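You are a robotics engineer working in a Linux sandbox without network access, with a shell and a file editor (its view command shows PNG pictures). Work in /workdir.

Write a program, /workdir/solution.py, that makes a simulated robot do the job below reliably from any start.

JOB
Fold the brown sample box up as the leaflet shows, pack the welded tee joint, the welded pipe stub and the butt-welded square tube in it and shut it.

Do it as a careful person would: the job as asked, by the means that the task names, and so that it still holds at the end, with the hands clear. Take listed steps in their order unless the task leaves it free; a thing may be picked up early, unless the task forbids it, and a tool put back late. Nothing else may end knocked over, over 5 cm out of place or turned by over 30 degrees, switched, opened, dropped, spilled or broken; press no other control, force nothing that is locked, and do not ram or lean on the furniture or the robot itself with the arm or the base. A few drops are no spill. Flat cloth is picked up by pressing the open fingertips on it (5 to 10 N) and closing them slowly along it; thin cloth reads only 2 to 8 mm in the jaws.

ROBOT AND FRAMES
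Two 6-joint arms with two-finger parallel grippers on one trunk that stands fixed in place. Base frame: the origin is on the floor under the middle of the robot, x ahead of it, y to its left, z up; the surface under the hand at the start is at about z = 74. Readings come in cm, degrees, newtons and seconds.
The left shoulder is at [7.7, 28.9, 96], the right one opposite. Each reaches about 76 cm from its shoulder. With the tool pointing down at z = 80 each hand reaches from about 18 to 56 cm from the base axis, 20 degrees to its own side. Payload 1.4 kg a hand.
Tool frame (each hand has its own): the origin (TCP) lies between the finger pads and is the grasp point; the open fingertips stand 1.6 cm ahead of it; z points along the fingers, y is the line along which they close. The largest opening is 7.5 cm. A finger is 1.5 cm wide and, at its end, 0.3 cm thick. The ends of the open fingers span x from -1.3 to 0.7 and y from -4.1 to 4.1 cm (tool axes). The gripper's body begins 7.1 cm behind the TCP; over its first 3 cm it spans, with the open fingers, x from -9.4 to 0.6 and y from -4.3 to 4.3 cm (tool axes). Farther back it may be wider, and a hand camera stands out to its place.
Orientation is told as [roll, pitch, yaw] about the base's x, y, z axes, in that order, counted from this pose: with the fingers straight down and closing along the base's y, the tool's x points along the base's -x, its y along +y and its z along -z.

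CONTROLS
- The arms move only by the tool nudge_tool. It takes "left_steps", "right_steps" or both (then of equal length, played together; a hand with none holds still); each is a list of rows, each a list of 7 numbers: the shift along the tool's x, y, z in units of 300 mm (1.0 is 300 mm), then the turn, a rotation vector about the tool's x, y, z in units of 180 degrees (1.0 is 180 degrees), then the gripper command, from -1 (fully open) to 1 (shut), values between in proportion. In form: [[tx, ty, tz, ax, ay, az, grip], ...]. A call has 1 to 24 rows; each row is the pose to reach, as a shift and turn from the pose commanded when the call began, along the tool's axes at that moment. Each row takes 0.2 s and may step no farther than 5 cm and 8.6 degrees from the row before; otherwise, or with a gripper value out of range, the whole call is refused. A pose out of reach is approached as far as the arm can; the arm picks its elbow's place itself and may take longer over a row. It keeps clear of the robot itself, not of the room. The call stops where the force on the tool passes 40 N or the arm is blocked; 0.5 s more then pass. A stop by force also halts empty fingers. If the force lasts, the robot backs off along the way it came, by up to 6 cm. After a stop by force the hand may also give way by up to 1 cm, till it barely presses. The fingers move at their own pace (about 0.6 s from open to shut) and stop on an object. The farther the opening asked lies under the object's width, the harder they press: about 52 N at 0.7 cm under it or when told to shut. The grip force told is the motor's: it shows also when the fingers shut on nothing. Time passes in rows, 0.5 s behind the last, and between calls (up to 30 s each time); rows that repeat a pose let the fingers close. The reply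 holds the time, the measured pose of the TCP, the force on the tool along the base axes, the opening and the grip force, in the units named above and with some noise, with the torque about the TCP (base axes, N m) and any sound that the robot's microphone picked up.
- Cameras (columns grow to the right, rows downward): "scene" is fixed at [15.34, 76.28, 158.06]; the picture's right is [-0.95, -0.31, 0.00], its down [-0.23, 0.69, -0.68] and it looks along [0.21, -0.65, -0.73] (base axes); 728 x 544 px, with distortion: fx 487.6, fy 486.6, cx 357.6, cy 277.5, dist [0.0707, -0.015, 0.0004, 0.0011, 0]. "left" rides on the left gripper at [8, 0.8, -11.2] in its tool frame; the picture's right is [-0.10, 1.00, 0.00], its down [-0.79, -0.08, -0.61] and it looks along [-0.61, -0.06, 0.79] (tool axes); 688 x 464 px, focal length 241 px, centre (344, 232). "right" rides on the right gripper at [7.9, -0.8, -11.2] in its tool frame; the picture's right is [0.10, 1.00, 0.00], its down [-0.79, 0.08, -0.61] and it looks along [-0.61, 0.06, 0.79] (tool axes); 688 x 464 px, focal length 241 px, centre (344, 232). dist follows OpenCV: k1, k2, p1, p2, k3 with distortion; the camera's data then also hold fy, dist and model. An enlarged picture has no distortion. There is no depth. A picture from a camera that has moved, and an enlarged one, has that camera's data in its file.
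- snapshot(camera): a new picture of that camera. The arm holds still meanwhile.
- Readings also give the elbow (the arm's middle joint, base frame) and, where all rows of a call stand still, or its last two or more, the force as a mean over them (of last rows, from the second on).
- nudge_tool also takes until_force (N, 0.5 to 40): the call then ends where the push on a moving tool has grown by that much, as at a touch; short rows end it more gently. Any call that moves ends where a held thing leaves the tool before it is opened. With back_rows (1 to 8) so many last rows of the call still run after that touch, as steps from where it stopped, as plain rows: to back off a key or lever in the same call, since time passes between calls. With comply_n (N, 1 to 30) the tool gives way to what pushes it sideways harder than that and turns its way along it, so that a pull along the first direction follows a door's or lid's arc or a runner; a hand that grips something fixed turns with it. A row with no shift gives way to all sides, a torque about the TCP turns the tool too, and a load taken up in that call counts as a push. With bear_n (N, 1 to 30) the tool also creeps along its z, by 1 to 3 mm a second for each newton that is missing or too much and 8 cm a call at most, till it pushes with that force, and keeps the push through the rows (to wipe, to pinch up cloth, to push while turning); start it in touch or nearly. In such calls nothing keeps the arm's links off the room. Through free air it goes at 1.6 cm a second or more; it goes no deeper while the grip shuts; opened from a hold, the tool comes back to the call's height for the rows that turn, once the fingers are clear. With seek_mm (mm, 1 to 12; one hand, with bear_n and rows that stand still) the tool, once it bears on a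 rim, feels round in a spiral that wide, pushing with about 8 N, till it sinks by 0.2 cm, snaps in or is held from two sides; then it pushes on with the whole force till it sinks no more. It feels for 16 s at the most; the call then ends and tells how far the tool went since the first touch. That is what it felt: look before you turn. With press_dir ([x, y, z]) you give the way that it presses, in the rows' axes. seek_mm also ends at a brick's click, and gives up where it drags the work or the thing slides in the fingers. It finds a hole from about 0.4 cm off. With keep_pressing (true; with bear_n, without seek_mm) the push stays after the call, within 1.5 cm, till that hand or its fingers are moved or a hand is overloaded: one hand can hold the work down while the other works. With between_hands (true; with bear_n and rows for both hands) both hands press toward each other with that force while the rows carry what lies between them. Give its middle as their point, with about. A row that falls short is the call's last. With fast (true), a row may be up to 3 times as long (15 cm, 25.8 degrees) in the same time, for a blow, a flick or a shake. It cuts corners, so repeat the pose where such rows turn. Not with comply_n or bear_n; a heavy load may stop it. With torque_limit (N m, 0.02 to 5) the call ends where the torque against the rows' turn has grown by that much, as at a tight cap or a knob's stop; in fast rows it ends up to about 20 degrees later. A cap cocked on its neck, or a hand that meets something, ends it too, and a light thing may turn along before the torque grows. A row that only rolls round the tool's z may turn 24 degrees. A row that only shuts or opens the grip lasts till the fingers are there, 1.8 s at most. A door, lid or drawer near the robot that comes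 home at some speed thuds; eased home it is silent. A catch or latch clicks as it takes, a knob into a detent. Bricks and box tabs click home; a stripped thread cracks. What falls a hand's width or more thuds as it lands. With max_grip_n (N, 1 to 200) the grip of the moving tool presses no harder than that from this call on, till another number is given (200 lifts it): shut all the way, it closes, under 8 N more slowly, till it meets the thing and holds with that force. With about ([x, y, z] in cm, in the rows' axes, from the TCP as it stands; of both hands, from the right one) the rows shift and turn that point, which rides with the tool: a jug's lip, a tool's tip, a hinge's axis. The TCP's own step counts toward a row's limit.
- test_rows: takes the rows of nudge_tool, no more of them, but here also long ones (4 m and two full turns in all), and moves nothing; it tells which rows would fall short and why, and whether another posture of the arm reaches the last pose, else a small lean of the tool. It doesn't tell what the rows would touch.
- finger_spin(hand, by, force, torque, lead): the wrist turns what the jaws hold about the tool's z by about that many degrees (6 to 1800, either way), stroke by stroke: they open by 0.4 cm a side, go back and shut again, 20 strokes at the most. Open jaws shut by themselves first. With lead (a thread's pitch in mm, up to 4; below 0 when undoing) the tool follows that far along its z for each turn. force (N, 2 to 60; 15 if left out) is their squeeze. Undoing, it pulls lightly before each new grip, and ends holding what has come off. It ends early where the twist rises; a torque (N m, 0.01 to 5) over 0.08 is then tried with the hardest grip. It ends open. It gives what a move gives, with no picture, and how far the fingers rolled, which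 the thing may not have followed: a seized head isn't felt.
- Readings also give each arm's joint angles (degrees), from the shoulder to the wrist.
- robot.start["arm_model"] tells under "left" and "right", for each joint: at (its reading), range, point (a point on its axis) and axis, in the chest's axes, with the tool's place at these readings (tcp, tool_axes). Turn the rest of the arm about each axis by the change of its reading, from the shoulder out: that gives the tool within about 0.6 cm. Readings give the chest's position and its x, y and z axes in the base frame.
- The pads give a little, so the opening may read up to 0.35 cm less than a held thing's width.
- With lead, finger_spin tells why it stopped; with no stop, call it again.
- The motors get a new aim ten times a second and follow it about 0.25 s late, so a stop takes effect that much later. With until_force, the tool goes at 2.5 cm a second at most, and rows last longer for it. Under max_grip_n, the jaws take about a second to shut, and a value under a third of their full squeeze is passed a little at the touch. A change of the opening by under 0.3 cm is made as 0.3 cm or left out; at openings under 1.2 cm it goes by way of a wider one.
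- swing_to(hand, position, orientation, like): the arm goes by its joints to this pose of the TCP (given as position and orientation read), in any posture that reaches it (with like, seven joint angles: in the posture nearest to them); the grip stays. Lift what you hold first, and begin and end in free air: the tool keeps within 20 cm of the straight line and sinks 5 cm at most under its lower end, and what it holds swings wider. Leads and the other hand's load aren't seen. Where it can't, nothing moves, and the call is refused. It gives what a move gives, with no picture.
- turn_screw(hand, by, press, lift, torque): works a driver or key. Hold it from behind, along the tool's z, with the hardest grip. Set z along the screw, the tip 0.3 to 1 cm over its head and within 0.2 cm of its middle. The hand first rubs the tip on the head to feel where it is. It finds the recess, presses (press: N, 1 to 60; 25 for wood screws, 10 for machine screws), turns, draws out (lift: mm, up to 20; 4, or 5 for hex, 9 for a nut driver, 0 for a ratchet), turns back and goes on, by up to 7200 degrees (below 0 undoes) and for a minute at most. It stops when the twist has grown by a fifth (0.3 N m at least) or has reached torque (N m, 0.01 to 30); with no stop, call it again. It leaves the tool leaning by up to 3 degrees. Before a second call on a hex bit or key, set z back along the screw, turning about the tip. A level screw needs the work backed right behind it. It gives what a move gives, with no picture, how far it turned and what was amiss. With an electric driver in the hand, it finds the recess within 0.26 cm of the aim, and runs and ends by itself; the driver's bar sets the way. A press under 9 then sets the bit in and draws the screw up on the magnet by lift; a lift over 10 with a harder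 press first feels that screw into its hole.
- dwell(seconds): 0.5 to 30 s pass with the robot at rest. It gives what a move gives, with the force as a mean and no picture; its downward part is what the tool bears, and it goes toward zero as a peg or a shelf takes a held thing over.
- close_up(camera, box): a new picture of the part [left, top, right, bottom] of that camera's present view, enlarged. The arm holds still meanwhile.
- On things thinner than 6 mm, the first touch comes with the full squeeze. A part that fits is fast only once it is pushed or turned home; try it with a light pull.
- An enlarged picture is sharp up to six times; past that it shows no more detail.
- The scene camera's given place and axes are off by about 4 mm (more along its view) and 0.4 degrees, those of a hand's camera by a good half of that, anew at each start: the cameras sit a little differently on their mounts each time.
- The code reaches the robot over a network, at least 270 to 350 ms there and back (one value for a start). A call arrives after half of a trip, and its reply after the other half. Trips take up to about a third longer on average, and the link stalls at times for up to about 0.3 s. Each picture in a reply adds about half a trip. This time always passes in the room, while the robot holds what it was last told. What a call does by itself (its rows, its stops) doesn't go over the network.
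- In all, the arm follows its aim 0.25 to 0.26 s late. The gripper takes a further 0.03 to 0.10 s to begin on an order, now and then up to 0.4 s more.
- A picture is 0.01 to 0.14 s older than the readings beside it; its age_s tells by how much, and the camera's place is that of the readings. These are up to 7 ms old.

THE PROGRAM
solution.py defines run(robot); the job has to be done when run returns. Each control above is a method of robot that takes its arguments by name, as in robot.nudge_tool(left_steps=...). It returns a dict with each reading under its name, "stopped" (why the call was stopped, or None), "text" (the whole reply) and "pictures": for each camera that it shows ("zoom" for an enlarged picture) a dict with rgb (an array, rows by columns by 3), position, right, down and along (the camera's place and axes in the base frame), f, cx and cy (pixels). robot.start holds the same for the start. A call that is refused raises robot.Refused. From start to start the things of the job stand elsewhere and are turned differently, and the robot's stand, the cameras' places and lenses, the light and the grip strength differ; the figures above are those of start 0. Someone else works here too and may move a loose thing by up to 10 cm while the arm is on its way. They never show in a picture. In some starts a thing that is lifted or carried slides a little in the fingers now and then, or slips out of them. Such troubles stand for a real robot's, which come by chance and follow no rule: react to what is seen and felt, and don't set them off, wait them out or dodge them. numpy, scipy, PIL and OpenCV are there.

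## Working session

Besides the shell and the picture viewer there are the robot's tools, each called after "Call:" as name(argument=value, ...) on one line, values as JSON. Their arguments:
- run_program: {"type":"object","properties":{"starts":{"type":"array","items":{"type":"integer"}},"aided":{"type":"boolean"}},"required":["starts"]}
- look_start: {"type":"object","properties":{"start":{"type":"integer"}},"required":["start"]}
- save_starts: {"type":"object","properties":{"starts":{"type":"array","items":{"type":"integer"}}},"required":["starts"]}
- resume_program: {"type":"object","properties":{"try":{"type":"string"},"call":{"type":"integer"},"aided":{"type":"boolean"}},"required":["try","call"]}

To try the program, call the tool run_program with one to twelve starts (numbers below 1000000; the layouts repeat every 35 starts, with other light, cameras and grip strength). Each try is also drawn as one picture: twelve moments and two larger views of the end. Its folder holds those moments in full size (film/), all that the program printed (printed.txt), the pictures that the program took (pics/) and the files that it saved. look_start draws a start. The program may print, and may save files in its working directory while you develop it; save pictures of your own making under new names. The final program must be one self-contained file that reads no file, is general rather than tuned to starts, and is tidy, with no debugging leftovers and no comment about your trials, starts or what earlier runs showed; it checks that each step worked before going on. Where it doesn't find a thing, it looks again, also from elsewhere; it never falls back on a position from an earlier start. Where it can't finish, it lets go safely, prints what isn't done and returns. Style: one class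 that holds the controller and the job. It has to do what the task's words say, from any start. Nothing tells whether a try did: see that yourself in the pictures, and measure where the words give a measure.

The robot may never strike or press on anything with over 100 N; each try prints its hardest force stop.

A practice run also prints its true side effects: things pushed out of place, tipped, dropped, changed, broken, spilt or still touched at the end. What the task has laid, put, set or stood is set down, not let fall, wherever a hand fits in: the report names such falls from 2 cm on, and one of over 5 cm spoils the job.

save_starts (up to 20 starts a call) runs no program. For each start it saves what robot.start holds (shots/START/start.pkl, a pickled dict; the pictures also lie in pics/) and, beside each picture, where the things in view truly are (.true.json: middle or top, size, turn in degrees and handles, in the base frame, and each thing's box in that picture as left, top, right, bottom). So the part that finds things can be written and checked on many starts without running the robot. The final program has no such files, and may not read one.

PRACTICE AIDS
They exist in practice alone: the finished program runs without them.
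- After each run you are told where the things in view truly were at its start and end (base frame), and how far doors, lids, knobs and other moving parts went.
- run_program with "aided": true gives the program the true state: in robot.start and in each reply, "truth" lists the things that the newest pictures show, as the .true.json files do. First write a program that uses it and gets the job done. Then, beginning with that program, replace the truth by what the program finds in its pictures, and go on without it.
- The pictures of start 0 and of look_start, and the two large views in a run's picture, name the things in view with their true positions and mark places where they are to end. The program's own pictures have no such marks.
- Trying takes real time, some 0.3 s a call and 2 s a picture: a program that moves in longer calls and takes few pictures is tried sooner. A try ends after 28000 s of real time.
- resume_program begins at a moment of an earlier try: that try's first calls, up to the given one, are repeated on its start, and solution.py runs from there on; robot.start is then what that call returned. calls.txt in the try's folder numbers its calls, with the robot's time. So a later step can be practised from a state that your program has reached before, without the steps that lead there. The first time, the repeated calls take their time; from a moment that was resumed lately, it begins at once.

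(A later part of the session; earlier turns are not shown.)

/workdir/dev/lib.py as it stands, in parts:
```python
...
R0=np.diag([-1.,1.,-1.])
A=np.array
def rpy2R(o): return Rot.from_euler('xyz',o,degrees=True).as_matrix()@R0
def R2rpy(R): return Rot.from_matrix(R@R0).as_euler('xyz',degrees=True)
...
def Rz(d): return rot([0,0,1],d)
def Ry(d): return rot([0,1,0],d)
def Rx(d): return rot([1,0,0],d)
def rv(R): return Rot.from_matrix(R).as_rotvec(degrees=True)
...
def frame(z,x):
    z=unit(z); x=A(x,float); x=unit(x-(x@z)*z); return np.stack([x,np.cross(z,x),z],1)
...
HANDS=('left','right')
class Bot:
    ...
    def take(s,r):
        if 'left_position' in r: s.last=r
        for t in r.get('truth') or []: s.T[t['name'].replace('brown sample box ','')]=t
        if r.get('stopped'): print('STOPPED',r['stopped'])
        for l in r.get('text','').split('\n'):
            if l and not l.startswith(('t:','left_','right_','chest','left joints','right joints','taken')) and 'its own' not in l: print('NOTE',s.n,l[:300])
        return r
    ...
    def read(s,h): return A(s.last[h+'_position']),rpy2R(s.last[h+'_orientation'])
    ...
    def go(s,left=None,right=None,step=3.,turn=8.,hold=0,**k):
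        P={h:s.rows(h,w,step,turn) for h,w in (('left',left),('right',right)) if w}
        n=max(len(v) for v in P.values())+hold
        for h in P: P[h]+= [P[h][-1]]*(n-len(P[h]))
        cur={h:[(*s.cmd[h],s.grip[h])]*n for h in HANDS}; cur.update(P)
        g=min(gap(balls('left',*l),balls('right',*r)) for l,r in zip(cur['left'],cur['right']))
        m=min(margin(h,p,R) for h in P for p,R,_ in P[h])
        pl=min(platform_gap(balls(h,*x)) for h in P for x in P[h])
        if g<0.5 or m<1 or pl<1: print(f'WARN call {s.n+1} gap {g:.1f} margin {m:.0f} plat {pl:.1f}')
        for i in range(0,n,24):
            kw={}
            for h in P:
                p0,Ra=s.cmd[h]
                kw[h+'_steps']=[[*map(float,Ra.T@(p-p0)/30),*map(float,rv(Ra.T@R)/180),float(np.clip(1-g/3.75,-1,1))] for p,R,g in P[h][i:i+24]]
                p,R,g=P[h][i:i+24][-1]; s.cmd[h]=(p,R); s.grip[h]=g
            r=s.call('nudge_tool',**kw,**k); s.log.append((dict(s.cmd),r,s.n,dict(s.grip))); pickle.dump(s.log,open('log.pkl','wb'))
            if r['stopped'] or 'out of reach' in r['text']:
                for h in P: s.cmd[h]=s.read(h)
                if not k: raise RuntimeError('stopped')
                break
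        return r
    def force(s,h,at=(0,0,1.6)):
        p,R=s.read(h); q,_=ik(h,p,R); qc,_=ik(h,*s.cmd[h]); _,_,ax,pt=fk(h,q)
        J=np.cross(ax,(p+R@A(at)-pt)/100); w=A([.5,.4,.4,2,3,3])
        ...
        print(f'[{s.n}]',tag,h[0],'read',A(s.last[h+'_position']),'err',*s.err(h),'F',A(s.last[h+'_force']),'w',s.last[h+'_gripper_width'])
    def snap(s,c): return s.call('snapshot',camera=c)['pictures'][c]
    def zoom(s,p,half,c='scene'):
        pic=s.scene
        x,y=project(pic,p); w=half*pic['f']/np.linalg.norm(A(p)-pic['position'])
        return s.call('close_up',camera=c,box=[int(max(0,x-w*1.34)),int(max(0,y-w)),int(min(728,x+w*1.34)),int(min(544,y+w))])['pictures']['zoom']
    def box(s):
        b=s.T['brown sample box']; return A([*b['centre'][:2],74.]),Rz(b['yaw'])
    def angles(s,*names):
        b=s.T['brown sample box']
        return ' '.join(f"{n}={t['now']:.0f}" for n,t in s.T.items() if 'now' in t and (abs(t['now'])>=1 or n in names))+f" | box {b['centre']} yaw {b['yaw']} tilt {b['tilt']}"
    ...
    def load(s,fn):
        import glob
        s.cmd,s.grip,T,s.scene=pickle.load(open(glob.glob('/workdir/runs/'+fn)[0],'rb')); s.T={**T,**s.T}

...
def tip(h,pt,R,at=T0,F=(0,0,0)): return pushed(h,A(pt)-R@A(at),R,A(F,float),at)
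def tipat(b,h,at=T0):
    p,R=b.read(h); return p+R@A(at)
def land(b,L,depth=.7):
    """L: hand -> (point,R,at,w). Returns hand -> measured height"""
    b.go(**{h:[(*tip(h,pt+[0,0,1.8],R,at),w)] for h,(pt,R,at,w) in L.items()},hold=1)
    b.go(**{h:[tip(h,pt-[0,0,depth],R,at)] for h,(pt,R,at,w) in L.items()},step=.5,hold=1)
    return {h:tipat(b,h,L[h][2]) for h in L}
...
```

Call:
run_program(starts=[15], aided=true)

```text
start 15: the program crashed; ended at 32 s after 15 calls; force stops 1, the hardest at 44 N; side effects: sample box is still touched; picture: runs/022_start15/film.png
truly, at the start (base frame, cm): brown sample box middle [40.2, 6.5, 74.1], turned -11.0 degrees; welded tee joint middle [39.1, -28.0, 75.3], turned 118.0 degrees; brown sample box inside top [40.2, 6.7, 74.3], turned -11.0 degrees; welded pipe stub middle [62.6, -14.6, 75.3], turned 179.0 degrees; butt-welded square tube middle [51.8, -19.0, 75.2], turned -27.0 degrees; brown sample box left side middle [27.6, 9.0, 74.1], turned to 0.0 degrees (shut 90.0, open 0.0); brown sample box left front ear middle [25.5, -2.0, 74.1], turned to -0.0 degrees (shut 90.0, open 0.0); brown sample box left back ear middle [29.8, 20.1, 74.1], turned to 0.0 degrees (shut 90.0, open 0.0); brown sample box front wall middle [38.0, -4.6, 74.1], turned to -0.0 degrees (shut 90.0, open 0.0); brown sample box back wall middle [42.4, 17.6, 74.1], turned to -0.0 degrees (shut 90.0, open 0.0); brown sample box wall top middle [37.4, -7.5, 74.1], turned to -0.0 degrees (shut 90.0, open 0.0); brown sample box inner wall middle [36.8, -10.4, 74.1], turned to -0.0 degrees (shut 90.0, open 0.0); brown sample box right side middle [52.8, 4.0, 74.1], turned to 0.0 degrees (shut 90.0, open 0.0); brown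 sample box left lid wing middle [33.0, 30.9, 74.1], turned to 0.0 degrees (shut 90.0, open 0.0); brown sample box right front ear middle [50.6, -7.0, 74.1], turned to -0.0 degrees (shut 90.0, open 0.0); brown sample box right back ear middle [55.0, 15.1, 74.1], turned to 0.0 degrees (shut 90.0, open 0.0)
truly, at the end (base frame, cm): brown sample box middle [40.3, 6.1, 74.1], turned -11.0 degrees; welded tee joint middle [39.1, -28.0, 75.3], turned 118.0 degrees; brown sample box inside top [40.4, 6.3, 74.3], turned -11.0 degrees; welded pipe stub middle [62.6, -14.6, 75.3], turned 179.0 degrees; butt-welded square tube middle [51.8, -19.0, 75.2], turned -27.0 degrees; brown sample box left side middle [27.7, 8.6, 74.2], turned to 0.6 degrees (shut 90.0, open 0.0); brown sample box left back ear middle [29.9, 19.6, 74.2], turned to 0.5 degrees (shut 90.0, open 0.0); brown sample box back wall middle [42.5, 17.3, 74.1], turned to 0.0 degrees (shut 90.0, open 0.0); brown sample box left front ear middle [25.6, -2.4, 74.2], turned to 0.3 degrees (shut 90.0, open 0.0); brown sample box front wall middle [38.2, -5.0, 74.2], turned to 0.4 degrees (shut 90.0, open 0.0); brown sample box left lid wing middle [33.1, 30.5, 74.2], turned to 0.2 degrees (shut 90.0, open 0.0); brown sample box wall top middle [37.6, -7.9, 74.2], turned to -0.0 degrees (shut 90.0, open 0.0); brown sample box lid middle [44.6, 27.9, 74.2], turned to -0.0 degrees (shut 90.0, open 0.0); brown sample box inner wall middle [37.0, -10.8, 74.2], turned to -0.0 degrees (shut 90.0, open 0.0); brown sample box right side middle [52.9, 3.7, 74.2], turned to 0.2 degrees (shut 90.0, open 0.0); brown sample box right back ear middle [55.0, 14.7, 74.2], turned to 0.3 degrees (shut 90.0, open 0.0)
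truly, parts that move: brown sample box left side turns from 90 (shut) to 0 (open) degrees: 0 at the start, 0 to 11.6 on the way, 0.6 at the end; brown sample box left front ear turns from 90 (shut) to 0 (open) degrees: -0 at the start, -0 to 0.3 on the way, 0.3 at the end; brown sample box left back ear turns from 90 (shut) to 0 (open) degrees: 0 at the start, 0 to 0.5 on the way, 0.5 at the end; brown sample box front wall turns from 90 (shut) to 0 (open) degrees: -0 at the start, -0 to 0.4 on the way, 0.4 at the end; brown sample box back wall turns from 90 (shut) to 0 (open) degrees: -0 at the start, -0 to 0.1 on the way, 0 at the end; brown sample box wall top turns from 90 (shut) to 0 (open) degrees: -0 at the start, -0 to -0 on the way, -0 at the end; brown sample box inner wall turns from 90 (shut) to 0 (open) degrees: -0 at the start, -0 to -0 on the way, -0 at the end; brown sample box right side turns from 90 (shut) to 0 (open) degrees: 0 at the start, 0 to 0.2 on the way, 0.2 at the end
5 land [-8.65  2.93  0.37] [-0.1 -0.2  0.1] [0.1 0.9 6.8] 7.51 0.0 left side=0 | box [40.2, 6.5, 74.1] yaw -11.0 tilt 0
6 press [-8.95  2.8   0.18] [ 0.28 -7.22 -0.45] [ 2.3 -0.4 14.6] 7.47 0.1 left side=0 | box [40.2, 6.5, 74.1] yaw -11.0 tilt 0
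7 close [-9.28  2.8   0.17] [ 0.28 -7.12 -0.45] [ 0.5  0.5 14. ] 6.88 8.4 left side=0 | box [40.0, 6.6, 74.1] yaw -11.0 tilt 0
8 3 [-9.17  2.9   0.16] [ 1.66 -6.52 -0.27] [ 0.1  0.9 13.8] 6.85 7.3 left side=5 | box [40.0, 6.6, 74.1] yaw -11.0 tilt 0
9 8 [-9.1   2.91  0.17] [ 2.2  -4.9  -0.19] [-1.4  0.6 14.7] 6.85 5.8 left side=12 | box [40.0, 6.6, 74.1] yaw -11.0 tilt 0
10 15 [-9.49  2.64  0.24] [ 2.35 -3.68 -0.09] [ 2.8 -1.2 11.3] 4.48 0.1 left side=0 | box [39.6, 6.5, 74.1] yaw -11.0 tilt 0
11 25 [-9.34  2.84  0.24] [3.52 3.   0.63] [-2.1  0.6 14.9] 4.4 0.0 left side=0 | box [39.6, 6.5, 74.1] yaw -11.0 tilt 0
12 35 [-9.3   2.84  0.23] [4.73 6.61 1.3 ] [-3.   2.4 16.4] 4.4 0.0 left side=0 | box [39.6, 6.5, 74.1] yaw -11.0 tilt 0
13 45 [-9.25  2.86  0.2 ] [6.83 8.29 3.17] [-17.3  11.6  21.9] 4.25 0.0 left side=0 | box [39.6, 6.5, 74.1] yaw -11.0 tilt 0
WARN call 15 gap 22.7 margin -13 plat 5.6
STOPPED stopped in row 2 (left hand): the force on the tool passed its limit at 44 N (the readings are from after the stop); the commanded pose is now the measured one
NOTE 15 stops so far: 1, the hardest at 44 N
NOTE 15 stopped in row 2 (left hand): the force on the tool passed its limit at 44 N (the readings are from after the stop); the commanded pose is now the measured one
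Traceback (most recent call last):
  File "solution.py", line 21, in run
    b.go(left=[(*tip(h,z,Rf(45),at(7.5),(0,0,-3)),7.5),tip(h,z+[0,0,8],Rf(45),at(7.5)),tip(h,z+[0,0,10],Rf(0),at(7.5))]); rep('off')
    ~~~~^^^^^^^^^^^^^^^^^^^^^^^^^^^^^^^^^^^^^^^^^^^^^^^^^^^^^^^^^^^^^^^^^^^^^^^^^^^^^^^^^^^^^^^^^^^^^^^^^^^^^^^^^^^^^^^^
  File "/workdir/dev/lib.py", line 91, in go
    if not k: raise RuntimeError('stopped')
              ^^^^^^^^^^^^^^^^^^^^^^^^^^^^^
RuntimeError: stopped
```

```bash
cd /workdir; cat > solution.py <<'E'
import sys; sys.path.insert(0,'/workdir/dev')
from lib import *
def run(robot):
    b=Bot(robot); b.scene=robot.start['pictures']['scene']; h='left'
    b.go(right=[([30,-30,95],R0)])
    for s,name,v,G,N in ((-1,'left side',3,14,22),(1,'right side',6,14,22)):
        b.snap('scene'); o,Q=b.box()
        P=lambda u,v,z: o+Q@[u,v,z]
        Rf=lambda phi: Q@Ry(-s*phi)@Rx(-12)@Rz(-90)@R0
        I=P(s*8.7,v,.3); at=lambda w:(-.6,-s*w/2,1.6)
        def rep(t):
            print(b.n,t,Q.T@(tipat(b,h,at(b.last['left_gripper_width']))-o),rv(Q.T@b.read(h)[1]@(Rz(-90)@R0).T)[:2],A(b.last['left_force']),b.last['left_gripper_width'],b.last['left_gripper_force'],b.angles(name)[:30])
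        b.go(left=[(*tip(h,I+[0,0,9],Rf(-2.3),at(7.5)),7.5)])
        z=land(b,{h:(I,Rf(-2.3),at(7.5),7.5)})[h]; rep('land')
        b.go(left=[tip(h,z,Rf(-2.3),at(7.5),(0,0,-N))],step=.7,hold=1); rep('press')
        b.go(left=[(None,None,5.5)],hold=7,max_grip_n=G); rep('close')
        w=b.last['left_gripper_width']; z=tipat(b,h,at(w))
        for phi in (3,8,12,16,22,30):
            b.go(left=[(*tip(h,z,Rf(phi),at(w),(0,0,-N)),4.5)],turn=2,hold=1); rep(phi); w=b.last['left_gripper_width']
        b.go(left=[(*tip(h,z,Rf(25),at(7.5),(0,0,-3)),7.5),tip(h,z+[0,0,8],Rf(10),at(7.5))]); rep('off')
E
python dev/dry.py 15 | grep WARN
```

```text
WARN call 16 gap 29.4 margin -3 plat 3.8
```

Call:
run_program(starts=[15], aided=true)

```text
start 15: the program crashed; ended at 59 s after 26 calls; force stops 0; side effects: none; picture: runs/023_start15/film.png
truly, at the start (base frame, cm): brown sample box middle [40.2, 6.5, 74.1], turned -11.0 degrees; welded tee joint middle [39.1, -28.0, 75.3], turned 118.0 degrees; brown sample box inside top [40.2, 6.7, 74.3], turned -11.0 degrees; welded pipe stub middle [62.6, -14.6, 75.3], turned 179.0 degrees; butt-welded square tube middle [51.8, -19.0, 75.2], turned -27.0 degrees; brown sample box left side middle [27.6, 9.0, 74.1], turned to 0.0 degrees (shut 90.0, open 0.0); brown sample box left front ear middle [25.5, -2.0, 74.1], turned to -0.0 degrees (shut 90.0, open 0.0); brown sample box left back ear middle [29.8, 20.1, 74.1], turned to 0.0 degrees (shut 90.0, open 0.0); brown sample box front wall middle [38.0, -4.6, 74.1], turned to -0.0 degrees (shut 90.0, open 0.0); brown sample box back wall middle [42.4, 17.6, 74.1], turned to -0.0 degrees (shut 90.0, open 0.0); brown sample box wall top middle [37.4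, -7.5, 74.1], turned to -0.0 degrees (shut 90.0, open 0.0); brown sample box inner wall middle [36.8, -10.4, 74.1], turned to -0.0 degrees (shut 90.0, open 0.0); brown sample box right side middle [52.8, 4.0, 74.1], turned to 0.0 degrees (shut 90.0, open 0.0); brown sample box left lid wing middle [33.0, 30.9, 74.1], turned to 0.0 degrees (shut 90.0, open 0.0); brown sample box right front ear middle [50.6, -7.0, 74.1], turned to -0.0 degrees (shut 90.0, open 0.0); brown sample box right back ear middle [55.0, 15.1, 74.1], turned to 0.0 degrees (shut 90.0, open 0.0)
truly, at the end (base frame, cm): brown sample box middle [40.5, 6.6, 74.1], turned -11.0 degrees; welded tee joint middle [39.1, -28.0, 75.3], turned 118.0 degrees; brown sample box inside top [40.5, 6.8, 74.3], turned -11.0 degrees; welded pipe stub middle [62.6, -14.6, 75.3], turned 179.0 degrees; butt-welded square tube middle [51.8, -19.0, 75.2], turned -27.0 degrees; brown sample box right back ear middle [55.2, 15.1, 74.8], turned to 0.2 degrees (shut 90.0, open 0.0); brown sample box right side middle [53.0, 4.0, 74.8], turned to 13.6 degrees (shut 90.0, open 0.0); brown sample box back wall middle [42.7, 17.7, 74.2], turned to 0.1 degrees (shut 90.0, open 0.0); brown sample box right lid wing middle [56.5, 26.3, 74.2], turned to 0.0 degrees (shut 90.0, open 0.0); brown sample box right front ear middle [50.7, -7.0, 74.8], turned to 0.1 degrees (shut 90.0, open 0.0); brown sample box lid middle [44.9, 28.3, 74.2], turned to -0.1 degrees (shut 90.0, open 0.0); brown sample box front wall middle [38.2, -4.5, 74.2], turned to 0.1 degrees (shut 90.0, open 0.0); brown sample box wall top middle [37.6, -7.4, 74.2], turned to -0.0 degrees (shut 90.0, open 0.0); brown sample box left back ear middle [30.3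, 20.1, 74.8], turned to 0.1 degrees (shut 90.0, open 0.0); brown sample box left side middle [28.0, 9.1, 74.8], turned to 14.3 degrees (shut 90.0, open 0.0); sample box leaflet middle [80.5, 9.4, 87.3], turned -90.0 degrees
truly, parts that move: brown sample box left side turns from 90 (shut) to 0 (open) degrees: 0 at the start, 0 to 35.5 on the way, 14.3 at the end; brown sample box left front ear turns from 90 (shut) to 0 (open) degrees: -0 at the start, -0 to -0 on the way, -0 at the end; brown sample box left back ear turns from 90 (shut) to 0 (open) degrees: 0 at the start, 0 to 0.1 on the way, 0.1 at the end; brown sample box front wall turns from 90 (shut) to 0 (open) degrees: -0 at the start, -0 to 0.3 on the way, 0.1 at the end; brown sample box back wall turns from 90 (shut) to 0 (open) degrees: -0 at the start, -0 to 0.2 on the way, 0.1 at the end; brown sample box wall top turns from 90 (shut) to 0 (open) degrees: -0 at the start, -0 to -0 on the way, -0 at the end; brown sample box inner wall turns from 90 (shut) to 0 (open) degrees: -0 at the start, -0 to -0 on the way, -0 at the end; brown sample box right side turns from 90 (shut) to 0 (open) degrees: 0 at the start, 0 to 29.1 on the way, 13.6 at the end
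.23] [-11.5   -0.69] [ 0.8 -2.2 19.7] 6.73 10.4 left side=0 | box [39.9, 6.6, 
8 3 [-9.48  3.15  0.32] [-11.41   2.05] [-3.2 -2.1 20.6] 6.73 9.5 left side=4 | box [39.9, 6.6, 
9 8 [-9.37  3.11  0.37] [-11.46   6.85] [-2.4 -2.3 22.1] 6.7 15.2 left side=11 | box [39.9, 6.6,
10 12 [-9.26  3.1   0.36] [-11.03  10.1 ] [-3.2 -1.2 20.7] 6.66 13.1 left side=15 | box [39.9, 6.6,
11 16 [-9.15  3.08  0.38] [-11.26  13.8 ] [-2.3 -1.1 21.5] 6.62 10.7 left side=20 | box [39.9, 6.6,
12 22 [-9.15  3.11  0.39] [-10.71  20.03] [-1.9 -1.8 21.5] 6.44 8.7 left side=28 | box [39.9, 6.6,
13 30 [-9.86  3.24  0.4 ] [-11.2   28.81] [-0.5 -3.5 20.4] 5.55 6.1 left side=36 | box [39.9, 6.6,
14 off [-9.83  3.17  8.01] [-12.26  10.24] [ 3.4 -2.7 -0.8] 7.47 0.0 left side=14 | box [40.1, 6.6,
WARN call 16 gap 28.1 margin -3 plat 10.1
18 land [8.88 5.74 0.62] [-12.31   1.75] [ 4.6 -2.1  2.7] 7.47 0.1 left side=14 right side=0 | bo
19 press [8.88 5.81 0.19] [-10.5    2.09] [-2.2 -0.9 21.5] 7.44 0.2 left side=14 right side=0 | bo
20 close [9.48 5.82 0.15] [-10.4   1.9] [-0.1 -2.1 20.7] 6.44 11.6 left side=14 right side=0 | bo
21 3 [9.43 5.84 0.16] [-11.22  -2.8 ] [ 1.8 -1.4 22.4] 6.4 11.5 left side=14 right side=6 | bo
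22 8 [9.3  5.84 0.18] [-11.51  -7.48] [ 1.6 -1.6 21.7] 6.36 10.0 left side=14 right side=12 | b
23 12 [9.22 5.81 0.12] [-11.42 -11.41] [ 1.8 -1.6 21.8] 6.25 12.1 left side=14 right side=18 | b
24 16 [8.96 5.84 0.06] [-11.37 -14.83] [ 1.5 -1.6 21.7] 6.22 10.1 left side=14 right side=22 | b
25 22 [8.94 5.86 0.03] [-11.26 -20.63] [ 1.3 -1.7 21.6] 6.07 9.1 left side=14 right side=29 | b
STOPPED stopped in row 3 (left hand): the arm was blocked (hand on something outside); the commanded pose is now the measured one
NOTE 26 stops so far: 1
NOTE 26 stopped in row 3 (left hand): the arm was blocked (hand on something outside); the commanded pose is now the measured one
Traceback (most recent call last):
  File "solution.py", line 19, in run
    b.go(left=[(*tip(h,z,Rf(phi),at(w),(0,0,-N)),4.5)],turn=2,hold=1); rep(phi); w=b.last['left_gripper_width']
    ~~~~^^^^^^^^^^^^^^^^^^^^^^^^^^^^^^^^^^^^^^^^^^^^^^^^^^^^^^^^^^^^^
  File "/workdir/dev/lib.py", line 91, in go
    if not k: raise RuntimeError('stopped')
              ^^^^^^^^^^^^^^^^^^^^^^^^^^^^^
RuntimeError: stopped
```

```bash
cd /workdir
cat > dev/prim.py <<'E'
from lib import *
Z=A([0,0,1.])
class Flap:
    """hinge point H (mid-plane), outward direction n when flat, length L; cam = side of the camera along the hinge"""
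    def __init__(s,H,n,L,cam): s.H,s.n,s.L,s.cam=A(H,float),A(n,float),L,A(cam,float)
    def d(s,th): return s.n*np.cos(np.radians(th))+Z*np.sin(np.radians(th))
    def R(s,th,lean=0):
        z=-s.d(th); l=np.radians(lean)
        return frame(z*np.cos(l)-s.cam*np.sin(l),s.cam)
    def pad(s,th,w,outer=True):
        sg=np.sign(s.R(th)[:,1]@s.d(th-90))
        return A([0,sg*w/2*(1 if outer else -1),1.6])
def rest(th): return .6*(th-12)
def lift1(b,h,f,roll=30,lean=12,N=20,G=14,log=None):
    I=f.H-f.n*(6.8-f.L)+Z*.15; at=lambda w:f.pad(90,w,False)+[.6 if lean>0 else -.6,0,0]
    Rf=lambda a:f.R(90+a,lean)
    b.go(**{h:[(*tip(h,I+Z*9,Rf(-2.3),at(7.5)),7.5)]})
    z=land(b,{h:(I,Rf(-2.3),at(7.5),7.5)})[h]
    b.go(**{h:[tip(h,z,Rf(-2.3),at(7.5),-N*Z)]},step=.7,hold=1)
    b.go(**{h:[(None,None,5.5)]},hold=7,max_grip_n=G)
    w=b.last[h+'_gripper_width']; z=tipat(b,h,at(w))
    b.go(**{h:[(*tip(h,z,Rf(a),at(w),-N*Z*np.interp(a,[12,40],[1,.6])),4.) for a in np.linspace(0,roll,8)]},turn=2,hold=1)
    if log: log('lift1 w %.1f->%.1f'%(w,b.last[h+'_gripper_width']))
    b.go(**{h:[(*tip(h,z,Rf(roll*.5),at(7.5),-2*Z),7.5),tip(h,z+Z*8,Rf(0),at(7.5))]},max_grip_n=200)
def pinch(b,h,f,th0,tht,lean=0,lap=2.5,w0=5.,log=None):
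    """grip the flap standing at th0 with the tool along d(tht); returns grip depth"""
    E=f.H+f.L*f.d(th0); R=f.R(tht,lean); d=f.d(tht); out=f.d(tht-90)
    lap=min(lap,(E[2]-74.5-.7*abs(out[2]))/d[2])
    p=E-lap*d+.7*out
    b.go(**{h:[(*tip(h,p+Z*7+out,R,f.pad(tht,w0)),w0),tip(h,p+2.5*d,R,f.pad(tht,w0))]})
    b.go(**{h:[tip(h,p,R,f.pad(tht,w0))]},step=.7,hold=1)
    W=[]
    for w in np.r_[np.linspace(w0,2,4)[1:],np.linspace(2,0,9)[1:]]:
        th=max(th0,tht-np.degrees(np.arctan2(w,lap)))
        W.append((*tip(h,f.H+f.L*f.d(th)-lap*d,R,f.pad(tht,w)),w))
    b.go(**{h:W},hold=3)
    if log: log('pinch lap %.1f w %.2f'%(lap,b.last[h+'_gripper_width']))
    return lap
def turn(b,h,f,lap,ths,lean=0,lift=0,**k):
    b.go(**{h:[tip(h,f.H+(f.L-lap)*f.d(t)+Z*lift,f.R(t,lean)) for t in ths]},turn=5,hold=1,**k)
def release(b,h,w=3,up=7):
    p,R=b.read(h); b.go(**{h:[(p,R,w)]},hold=2); b.go(**{h:[(p-R[:,2]*up*.6,R),(p-R[:,2]*up*.6+Z*up*.6,R)]})
def span(a,b,st=8): return np.linspace(a,b,int(abs(b-a)/st)+2)[1:]
E
cat > solution.py <<'E'
import sys; sys.path.insert(0,'/workdir/dev')
from prim import *
def run(robot):
    b=Bot(robot); b.resume('023_start15',25); h='left'
    p,R=b.read(h); b.go(left=[(p,R,7.5),(p+Z*9,R)],max_grip_n=200)
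    def side(s):
        b.snap('scene'); o,Q=b.box(); name='left side' if s<0 else 'right side'
        return Flap(o+Q@[s*10.15,3 if s<0 else 6,.15],s*Q[:,0],5.3,Q[:,1]),b.T[name]['now'],lambda t:print(b.n,t,b.angles(name))
    for s,t0,t1,lean in ((1,85,135,15),(-1,65,125,10)):
        f,th,log=side(s); log('start')
        lap=pinch(b,h,f,th,t0,lean,log=log); turn(b,h,f,lap,span(t0,95),lean); log('up'); release(b,h)
        f,th,log=side(s); log('rest')
        lap=pinch(b,h,f,th,90,lean,log=log); turn(b,h,f,lap,span(90,t1),lean); log('over')
        turn(b,h,f,lap,span(t1,90),lean); release(b,h); log('rest')
E
cat > dev/dry.py <<'E'
"""Kinematic dry run of solution.py: python3 dev/dry.py START"""
import sys,json,os,runpy; sys.path.insert(0,'/workdir/dev')
from lib import *
import lib
class Mock:
    class Refused(Exception): pass
    def __init__(s,n):
        s.start=pickle.load(open(f'/workdir/shots/{n%35}/start.pkl','rb')); T={}
        for c in ['scene','left','right']:
            for t in json.load(open(f'/workdir/shots/{n%35}/pics/000_{c}.true.json'))['things']: T[t['name']]=t
        s.start['truth']=list(T.values()); s.r=dict(s.start); s.r['text']=''
        s.c={h:(A(s.start[h+'_position']),rpy2R(s.start[h+'_orientation'])) for h in HANDS}
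        old=Bot.resume
        def resume(b,*a):
            old(b,*a); s.c=dict(b.cmd); s.r['truth']=[]; b.last=b.log[-1][1]
            for k,v in b.last.items():
                if k.startswith(HANDS): s.r[k]=v
        Bot.resume=resume
    def nudge_tool(s,**k):
        for h in HANDS:
            if h+'_steps' in k:
                r=A(k[h+'_steps'][-1]); p,R=s.c[h]; s.c[h]=(p+R@r[:3]*30,R@Rot.from_rotvec(r[3:6]*180,degrees=True).as_matrix())
                s.r[h+'_gripper_width']=3.75*(1-r[6])
            s.r[h+'_position']=list(s.c[h][0]); s.r[h+'_orientation']=list(R2rpy(s.c[h][1]))
        return dict(s.r)
    def snapshot(s,camera): return dict(s.r)
    def close_up(s,camera,box): return {**s.r,'pictures':{'zoom':s.r['pictures'][camera]}}
    def dwell(s,seconds): return dict(s.r)
os.makedirs('/tmp/dry',exist_ok=True); os.chdir('/tmp/dry')
runpy.run_path('/workdir/solution.py')['run'](Mock(int(sys.argv[1])))
E
python dev/dry.py 15 | grep WARN
```

```text
WARN call 28 gap 29.5 margin -3 plat 29.0
WARN call 29 gap 32.3 margin 0 plat 33.6
WARN call 30 gap 31.5 margin 0 plat 32.6
WARN call 35 gap 30.7 margin 0 plat 32.3
WARN call 45 gap 29.1 margin 19 plat 0.5
```

```bash
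cd /workdir; sed -i 's/((1,85,135,15),(-1,65,125,10))/((1,88,135,25),(-1,68,125,15))/' solution.py; python dev/dry.py 15 | grep WARN
```

```text
WARN call 28 gap 30.0 margin 0 plat 29.4
WARN call 35 gap 32.9 margin 0 plat 32.3
```

Call:
resume_program(try="023_start15", call=25, aided=true)

```text
start 15: the program crashed; ended at 111 s after 27 calls; force stops 0; side effects: sample box left side is still touched; picture: runs/024_start15/film.png
truly, at the start (base frame, cm): brown sample box middle [40.2, 6.5, 74.1], turned -11.0 degrees; welded tee joint middle [39.1, -28.0, 75.3], turned 118.0 degrees; brown sample box inside top [40.2, 6.7, 74.3], turned -11.0 degrees; welded pipe stub middle [62.6, -14.6, 75.3], turned 179.0 degrees; butt-welded square tube middle [51.8, -19.0, 75.2], turned -27.0 degrees; brown sample box left side middle [27.6, 9.0, 74.1], turned to 0.0 degrees (shut 90.0, open 0.0); brown sample box left front ear middle [25.5, -2.0, 74.1], turned to -0.0 degrees (shut 90.0, open 0.0); brown sample box left back ear middle [29.8, 20.1, 74.1], turned to 0.0 degrees (shut 90.0, open 0.0); brown sample box front wall middle [38.0, -4.6, 74.1], turned to -0.0 degrees (shut 90.0, open 0.0); brown sample box back wall middle [42.4, 17.6, 74.1], turned to -0.0 degrees (shut 90.0, open 0.0); brown sample box wall top middle [37.4, -7.5, 74.1], turned to -0.0 degrees (shut 90.0, open 0.0); brown sample box inner wall middle [36.8, -10.4, 74.1], turned to -0.0 degrees (shut 90.0, open 0.0); brown sample box right side middle [52.8, 4.0, 74.1], turned to 0.0 degrees (shut 90.0, open 0.0); brown sample box left lid wing middle [33.0, 30.9, 74.1], turned to 0.0 degrees (shut 90.0, open 0.0); brown sample box right front ear middle [50.6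, -7.0, 74.1], turned to -0.0 degrees (shut 90.0, open 0.0); brown sample box right back ear middle [55.0, 15.1, 74.1], turned to 0.0 degrees (shut 90.0, open 0.0)
truly, at the end (base frame, cm): brown sample box middle [43.6, 5.6, 74.2], turned -10.0 degrees; welded tee joint middle [39.1, -28.0, 75.3], turned 118.0 degrees; brown sample box inside top [43.7, 5.8, 74.4], turned -10.0 degrees; welded pipe stub middle [62.6, -14.6, 75.3], turned 179.0 degrees; butt-welded square tube middle [51.8, -19.0, 75.2], turned -27.0 degrees; brown sample box left side middle [32.9, 7.4, 76.9], turned to 73.6 degrees (shut 90.0, open 0.0); brown sample box left back ear middle [34.8, 18.5, 76.9], turned to 0.1 degrees (shut 90.0, open 0.0); brown sample box back wall middle [45.5, 16.8, 74.2], turned to -0.0 degrees (shut 90.0, open 0.0); brown sample box left front ear middle [31.0, -3.7, 76.9], turned to -0.0 degrees (shut 90.0, open 0.0); brown sample box left lid wing middle [35.8, 29.7, 74.3], turned to 0.1 degrees (shut 90.0, open 0.0); brown sample box front wall middle [41.7, -5.6, 74.2], turned to 0.0 degrees (shut 90.0, open 0.0); brown sample box wall top middle [41.2, -8.5, 74.2], turned to -0.0 degrees (shut 90.0, open 0.0); brown sample box lid middle [47.3, 27.4, 74.2], turned to -0.0 degrees (shut 90.0, open 0.0); brown sample box inner wall middle [40.8, -11.4, 74.2], turned to -0.0 degrees (shut 90.0, open 0.0); brown sample box right side middle [56.3, 3.5, 74.5], turned to 8.5 degrees (shut 90.0, open 0.0); brown sample box right back ear middle [58.1, 14.6, 74.5], turned to 0.3 degrees (shut 90.0, open 0.0)
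truly, parts that move: brown sample box left side turns from 90 (shut) to 0 (open) degrees: 0 at the start, 0 to 85.6 on the way, 73.6 at the end; brown sample box left front ear turns from 90 (shut) to 0 (open) degrees: -0 at the start, -0 to -0 on the way, -0 at the end; brown sample box left back ear turns from 90 (shut) to 0 (open) degrees: 0 at the start, 0 to 0.1 on the way, 0.1 at the end; brown sample box front wall turns from 90 (shut) to 0 (open) degrees: -0 at the start, -0 to 0.4 on the way, 0 at the end; brown sample box back wall turns from 90 (shut) to 0 (open) degrees: -0 at the start, -0.4 to 0.4 on the way, -0 at the end; brown sample box wall top turns from 90 (shut) to 0 (open) degrees: -0 at the start, -0 to -0 on the way, -0 at the end; brown sample box inner wall turns from 90 (shut) to 0 (open) degrees: -0 at the start, -0 to -0 on the way, -0 at the end; brown sample box right side turns from 90 (shut) to 0 (open) degrees: 0 at the start, 0 to 29.1 on the way, 8.5 at the end
27 start right side=10 left side=14 | box [40.5, 6.6, 74.1] yaw -11.0 tilt 0
WARN call 28 gap 30.1 margin 0 plat 29.4
WARN call 30 gap 33.3 margin -0 plat 32.2
30 pinch lap 0.5 w 0.00 right side=9 left side=14 | box [39.9, 6.6, 74.2] yaw -11.0 tilt 0
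31 up right side=9 left side=14 | box [39.9, 6.6, 74.2] yaw -11.0 tilt 0
34 rest right side=9 left side=14 | box [39.9, 6.6, 74.2] yaw -11.0 tilt 0
WARN call 35 gap 32.9 margin 0 plat 32.3
37 pinch lap 0.4 w 0.00 right side=8 left side=14 | box [39.5, 6.7, 74.1] yaw -12.0 tilt 0
38 over right side=8 left side=14 | box [39.5, 6.7, 74.1] yaw -12.0 tilt 0
41 rest right side=8 left side=14 | box [39.5, 6.7, 74.1] yaw -12.0 tilt 0
42 start right side=8 left side=14 | box [39.5, 6.7, 74.1] yaw -12.0 tilt 0
WARN call 45 gap 31.1 margin 16 plat 0.8
45 pinch lap 0.7 w 0.33 right side=8 left side=46 | box [41.7, 6.3, 74.6] yaw -11.0 tilt 2
46 up right side=8 left side=84 | box [41.6, 6.0, 74.2] yaw -11.0 tilt 0
49 rest right side=8 left side=40 | box [43.0, 5.8, 74.2] yaw -10.0 tilt 0
STOPPED stopped in row 8 (left hand): the held thing left the tool; the commanded pose is now the measured one
NOTE 52 stopped in row 8 (left hand): the held thing left the tool; the commanded pose is now the measured one
Traceback (most recent call last):
  File "solution.py", line 13, in run
    lap=pinch(b,h,f,th,90,lean,log=log); turn(b,h,f,lap,span(90,t1),lean); log('over')
  File "/workdir/dev/prim.py", line 36, in pinch
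    b.go(**{h:W},hold=3)
    ~~~~^^^^^^^^^^^^^^^^
  File "/workdir/dev/lib.py", line 91, in go
    if not k: raise RuntimeError('stopped')
              ^^^^^^^^^^^^^^^^^^^^^^^^^^^^^
RuntimeError: stopped
```

```bash
cd /workdir
cat >> dev/prim.py <<'E'
def stroke(b,h,f,d,roll,wend,lean=12,N=18,N1=14,G=14,first=False,log=None):
    I=f.H-f.n*d+Z*.15; at=lambda w:f.pad(90,w,False)+[.6 if lean>0 else -.6,0,0]
    Rf=lambda a:f.R(90+a,lean); a0=-2.3 if first else 0
    if first: b.go(**{h:[(*tip(h,I+Z*9,Rf(a0),at(7.5)),7.5)]})
    z=land(b,{h:(I,Rf(a0),at(7.5),7.5)})[h]
    b.go(**{h:[tip(h,z,Rf(a0),at(7.5),-N*Z)]},step=1,hold=1)
    b.go(**{h:[(None,None,wend)]},hold=6,max_grip_n=G)
    w=b.last[h+'_gripper_width']; z=tipat(b,h,at(w)); w0=w
    for a1,a2 in ((0,roll/2),(roll/2,roll)):
        b.go(**{h:[(*tip(h,z,Rf(a),at(w),-Z*np.interp(a,[12,roll],[N,N1])),wend) for a in np.linspace(a1,a2,4)[1:]]},turn=2.5,hold=1,max_grip_n=G)
        w=b.last[h+'_gripper_width']
    b.go(**{h:[(*tip(h,z,Rf(roll),at(w),-Z*N1),wend)]},hold=3,max_grip_n=G); w=b.last[h+'_gripper_width']
    if log: log('d %.1f w %.1f->%.2f in %.1f roll %.0f F %s'%(d,w0,w,-(tipat(b,h,at(w))-f.H)@f.n,np.degrees(np.arcsin(b.read(h)[1][:,2]@f.n/np.cos(np.radians(lean)))),A(b.last[h+'_force'])))
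    b.go(**{h:[(*tip(h,z,Rf(roll*.6),at(7.5),-5*Z),7.5),tip(h,z,Rf(0),at(7.5),-4*Z),tip(h,z+Z*1.8,Rf(0),at(7.5))]},step=1.5,turn=5)
    if log: log('rest')
E
cat > solution.py <<'E'
import sys; sys.path.insert(0,'/workdir/dev')
from prim import *
def run(robot):
    b=Bot(robot); b.scene=robot.start['pictures']['scene']; h='left'
    b.go(right=[([30,-30,95],R0)])
    for s in (-1,1):
        b.snap('scene'); o,Q=b.box(); name='left side' if s<0 else 'right side'
        f=Flap(o+Q@[s*10.15,3 if s<0 else 6,.15],s*Q[:,0],5.3,Q[:,1]); log=lambda t:print(b.n,t,b.T[name]['now'],b.T['brown sample box']['centre'][:2] if t=='rest' else '')
        for i,(d,w) in enumerate(((1.5,4),(1.5,3),(2.3,2),(3,1.8),(4.5,2.4))):
            stroke(b,h,f,d,33,w,lean=18,first=i==0,log=log,N=19 if i==0 else 16,N1=14,G=13 if i==0 else 11)
        p,R=b.cmd[h]; b.go(left=[(p+Z*7,R)])
E
python dev/dry.py 15 | grep WARN
```

```text
WARN call 11 gap 34.3 margin 19 plat 0.9
WARN call 46 gap 29.3 margin -2 plat 5.3
```

Call:
run_program(starts=[15], aided=true)

```text
start 15: the program crashed; ended at 231 s after 87 calls; force stops 0; side effects: none; picture: runs/025_start15/film.png
truly, at the start (base frame, cm): brown sample box middle [40.2, 6.5, 74.1], turned -11.0 degrees; welded tee joint middle [39.1, -28.0, 75.3], turned 118.0 degrees; brown sample box inside top [40.2, 6.7, 74.3], turned -11.0 degrees; welded pipe stub middle [62.6, -14.6, 75.3], turned 179.0 degrees; butt-welded square tube middle [51.8, -19.0, 75.2], turned -27.0 degrees; brown sample box left side middle [27.6, 9.0, 74.1], turned to 0.0 degrees (shut 90.0, open 0.0); brown sample box left front ear middle [25.5, -2.0, 74.1], turned to -0.0 degrees (shut 90.0, open 0.0); brown sample box left back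 ear middle [29.8, 20.1, 74.1], turned to 0.0 degrees (shut 90.0, open 0.0); brown sample box front wall middle [38.0, -4.6, 74.1], turned to -0.0 degrees (shut 90.0, open 0.0); brown sample box back wall middle [42.4, 17.6, 74.1], turned to -0.0 degrees (shut 90.0, open 0.0); brown sample box wall top middle [37.4, -7.5, 74.1], turned to -0.0 degrees (shut 90.0, open 0.0); brown sample box inner wall middle [36.8, -10.4, 74.1], turned to -0.0 degrees (shut 90.0, open 0.0); brown sample box right side middle [52.8, 4.0, 74.1], turned to 0.0 degrees (shut 90.0, open 0.0); brown sample box left lid wing middle [33.0, 30.9, 74.1], turned to 0.0 degrees (shut 90.0, open 0.0); brown sample box right front ear middle [50.6, -7.0, 74.1], turned to -0.0 degrees (shut 90.0, open 0.0); brown sample box right back ear middle [55.0, 15.1, 74.1], turned to 0.0 degrees (shut 90.0, open 0.0)
truly, at the end (base frame, cm): brown sample box middle [43.1, 6.3, 74.2], turned -10.0 degrees; welded tee joint middle [39.1, -28.0, 75.3], turned 118.0 degrees; brown sample box inside top [43.2, 6.4, 74.3], turned -10.0 degrees; welded pipe stub middle [62.6, -14.6, 75.3], turned 179.0 degrees; butt-welded square tube middle [51.8, -19.0, 75.2], turned -27.0 degrees; brown sample box right back ear middle [57.7, 15.1, 74.2], turned to 1.0 degrees (shut 90.0, open 0.0); brown sample box right side middle [55.8, 4.0, 74.2], turned to -0.0 degrees (shut 90.0, open 0.0); brown sample box back wall middle [45.1, 17.4, 74.2], turned to 0.0 degrees (shut 90.0, open 0.0); brown sample box right lid wing middle [58.7, 26.3, 74.2], turned to 0.0 degrees (shut 90.0, open 0.0); brown sample box right front ear middle [53.8, -7.1, 74.2], turned to 0.3 degrees (shut 90.0, open 0.0); brown sample box lid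 middle [47.1, 28.1, 74.2], turned to -0.0 degrees (shut 90.0, open 0.0); brown sample box front wall middle [41.1, -4.9, 74.2], turned to 0.1 degrees (shut 90.0, open 0.0); brown sample box wall top middle [40.6, -7.8, 74.2], turned to -0.0 degrees (shut 90.0, open 0.0); sample box leaflet middle [80.5, 9.4, 87.3], turned -90.0 degrees; brown sample box left back ear middle [33.0, 19.5, 75.6], turned to 0.1 degrees (shut 90.0, open 0.0); brown sample box left side middle [30.9, 8.5, 75.6], turned to 32.8 degrees (shut 90.0, open 0.0)
truly, parts that move: brown sample box left side turns from 90 (shut) to 0 (open) degrees: 0 at the start, 0 to 64.1 on the way, 32.8 at the end; brown sample box left front ear turns from 90 (shut) to 0 (open) degrees: -0 at the start, -0 to -0 on the way, -0 at the end; brown sample box left back ear turns from 90 (shut) to 0 (open) degrees: 0 at the start, 0 to 0.2 on the way, 0.1 at the end; brown sample box front wall turns from 90 (shut) to 0 (open) degrees: -0 at the start, -0 to 0.3 on the way, 0.1 at the end; brown sample box back wall turns from 90 (shut) to 0 (open) degrees: -0 at the start, -0 to 0.1 on the way, 0 at the end; brown sample box wall top turns from 90 (shut) to 0 (open) degrees: -0 at the start, -0 to -0 on the way, -0 at the end; brown sample box inner wall turns from 90 (shut) to 0 (open) degrees: -0 at the start, -0 to -0 on the way, -0 at the end; brown sample box right side turns from 90 (shut) to 0 (open) degrees: 0 at the start, -0.2 to 1.3 on the way, -0 at the end
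10 d 1.5 w 6.7->4.03 in 0.6 roll 32 F [-1.9  0.4 14.4] 12.0 
11 rest 12.0 [40.0, 6.6]
18 d 1.5 w 7.1->4.77 in 0.2 roll 35 F [-3.8  0.1 15.6] 42.4 
19 rest 17.8 [40.7, 6.5]
26 d 2.3 w 6.8->4.77 in 0.7 roll 35 F [-3.7  0.3 14.1] 53.2 
27 rest 24.3 [41.1, 6.5]
34 d 3.0 w 7.0->4.59 in 1.3 roll 36 F [-3.8  0.6 14.3] 60.2 
35 rest 29.9 [41.6, 6.4]
42 d 4.5 w 6.7->4.40 in 2.3 roll 36 F [-3.3  1.2 14.7] 64.1 
43 rest 33.0 [42.6, 6.4]
WARN call 46 gap 28.5 margin -2 plat 11.6
WARN call 47 gap 31.8 margin 0 plat 32.6
WARN call 48 gap 33.1 margin 0 plat 33.5
WARN call 49 gap 34.1 margin 0 plat 33.3
WARN call 50 gap 35.6 margin 0 plat 34.7
53 d 1.5 w 3.9->3.85 in 0.1 roll 32 F [-1.  -0.1 16.7] 0.1 
WARN call 54 gap 33.4 margin 0 plat 25.6
54 rest 0.1 [42.2, 6.5]
WARN call 55 gap 32.9 margin 0 plat 34.0
WARN call 56 gap 33.0 margin 0 plat 34.0
61 d 1.5 w 6.5->2.96 in 1.8 roll 32 F [-0.3 -0.8 15.7] 0.1 
62 rest 0.1 [42.5, 6.4]
69 d 2.3 w 7.1->1.96 in 2.0 roll 33 F [ 0.5 -0.6 14.5] 1.3 
70 rest 1.3 [42.9, 6.3]
77 d 3.0 w 1.9->1.70 in 0.3 roll 32 F [-0.9  0.8 17. ] 0.1 
WARN call 78 gap 33.4 margin 0 plat 24.2
78 rest 0.1 [43.0, 6.3]
85 d 4.5 w 2.4->2.26 in 2.1 roll 32 F [-2.   0.5 15.6] 0.1 
86 rest -0.0 [43.1, 6.3]
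WARN call 87 gap 31.2 margin -8 plat 33.8
NOTE 87 left hand out of reach, approached as far as the arm can: row 2 (row 2: the arm can't take that pose from this posture; short by 1.8 cm and 0.0 degrees)
Traceback (most recent call last):
  File "solution.py", line 11, in run
    p,R=b.cmd[h]; b.go(left=[(p+Z*7,R)])
                  ~~~~^^^^^^^^^^^^^^^^^^
  File "/workdir/dev/lib.py", line 91, in go
    if not k: raise RuntimeError('stopped')
              ^^^^^^^^^^^^^^^^^^^^^^^^^^^^^
RuntimeError: stopped
```

```bash
cd /workdir
python - <<'E'
s=open('/workdir/dev/lib.py').read()
s=s.replace("""                for h in P: s.cmd[h]=s.read(h)
                if not k: raise RuntimeError('stopped')
                break""","""                for h in P: s.cmd[h]=s.read(h)
                if 'held thing left' in (r['stopped'] or ''):
                    j=i+int(r['stopped'].split('row ')[1].split()[0])-1
                    return s.go(**{h:P[h][j:] for h in P},step=max(step,3),turn=max(turn,8),**k)
                if 'until_force' not in k: raise RuntimeError('stopped')
                break""")
s=s.replace("if r.get('stopped'): print('STOPPED',r['stopped'])","if r.get('stopped'): print('STOPPED',s.n,r['stopped'][:70])")
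s=s.replace("and 'its own' not in l:","and 'its own' not in l and not l.startswith('stop'):")
open('/workdir/dev/lib.py','w').write(s)
E
cat >> dev/prim.py <<'E'
def grab(b,h,f,th0,lean=12,bias=4,log=None):
    R=f.R(90,lean); k=[.6 if lean>0 else -.6,0,0]; at=lambda w:f.pad(90,w)+k
    lap=min(3.,f.L*np.sin(np.radians(th0))+.15); w0=min(7.5,f.L*np.cos(np.radians(th0))+2.2)
    E=f.H+f.L*f.d(th0); p=E-lap*Z+f.n*.9
    b.go(**{h:[(*tip(h,p+Z*8,R,at(w0)),w0)]})
    if lap<3:
        z=land(b,{h:(p,f.R(87,lean),at(w0),w0)})[h]; dz=Z*(z-p)[2]
    else: b.go(**{h:[tip(h,p,R,at(w0))]},step=1); dz=0*Z
    W=[]
    for w in np.r_[np.linspace(w0,2.4,5)[1:],np.linspace(2.4,0,9)[1:]]:
        th=max(th0,np.degrees(np.arctan2(lap,w)))
        W.append((*tip(h,f.H+f.L*f.d(th)-lap*Z+dz,R,at(w),-bias*Z*min(1,w)),w))
    b.go(**{h:W},hold=3,max_grip_n=200)
    if log: log('grab lap %.1f w %.2f'%(lap,b.last[h+'_gripper_width']))
    return lap
def press(b,h,f,th0,th1,lean=12,N=9,log=None):
    R=f.R(115,lean); sg=np.sign(f.pad(90,1)[1]); k=.6 if lean>0 else -.6
    face=A([k,-sg*.68,.1]); end=A([k,-sg*.3,1.6]); E=lambda t:f.H+f.L*f.d(t)+.15*f.d(t-90)
    b.go(**{h:[(*tip(h,E(th0)+Z*5+f.n,R,face),0),tip(h,E(th0)+Z*1+f.n*.5,R,face)]})
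    F=lambda t:-N*f.d(t)*np.interp(t,[100,128],[1,.3])+f.d(t+90)*4.5*np.interp(t,[th0,th0+45],[0,1])
    b.go(**{h:[tip(h,E(th0),R,face,F(th0))]},step=.5,hold=1)
    if log: log('on edge')
    for a1,a2 in ((th0,95),(95,128)):
        b.go(**{h:[tip(h,E(t),R,face,F(t)) for t in span(a1,a2,5)]},step=.7,hold=1)
        if log: log('press %d'%a2)
    r=f.L-1.55; T=lambda t:f.H+r*f.d(t)+.15*f.d(t-90)
    b.go(**{h:[tip(h,T(t),R,end,f.d(t+90)*6.5) for t in span(128,th1,5)]},step=.7,hold=3)
    if log: log('flat z %.2f'%(tipat(b,h,end)[2]))
    b.go(**{h:[tip(h,T(t),R,end) for t in span(th1,100,12)]+[tip(h,T(90)+f.n*1.5+Z,R,end),tip(h,T(90)+f.n*1.5+Z*6,R,end)]},step=1.2)
E
cat > solution.py <<'E'
import sys; sys.path.insert(0,'/workdir/dev')
from prim import *
def run(robot):
    b=Bot(robot); b.scene=robot.start['pictures']['scene']; h='left'
    b.go(right=[([30,-30,95],R0)])
    def side(s):
        b.snap('scene'); o,Q=b.box(); name='left side' if s<0 else 'right side'
        return Flap(o+Q@[s*10.15,3 if s<0 else 6.5,.15],s*Q[:,0],5.3,Q[:,1]),b.T[name]['now'],lambda t:print(b.n,t,b.T[name]['now'],b.T['brown sample box']['centre'],b.T['brown sample box']['yaw'])
    for s,lean in ((1,22),(-1,15)):
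        f,th,log=side(s); lift1(b,h,f,32,lean,N=20,G=13,log=log)
        f,th,log=side(s); log('rest')
        lap=grab(b,h,f,th,lean,log=log); turn(b,h,f,lap,span(90,125),lean); log('over')
        turn(b,h,f,lap,span(125,88 if s>0 else 75),lean); release(b,h)
        f,th,log=side(s); log('rest')
        press(b,h,f,th,157,lean,log=log); log('rest')
    b.zoom(b.box()[0],20)
E
python dev/dry.py 15 | grep WARN
```

```text
WARN call 33 gap 32.5 margin 27 plat -0.4
```

```bash
cd /workdir; sed -i 's/88 if s>0 else 75/88/' solution.py; python dev/dry.py 15 | grep WARN
```

```text
WARN call 33 gap 32.5 margin 27 plat -0.4
```

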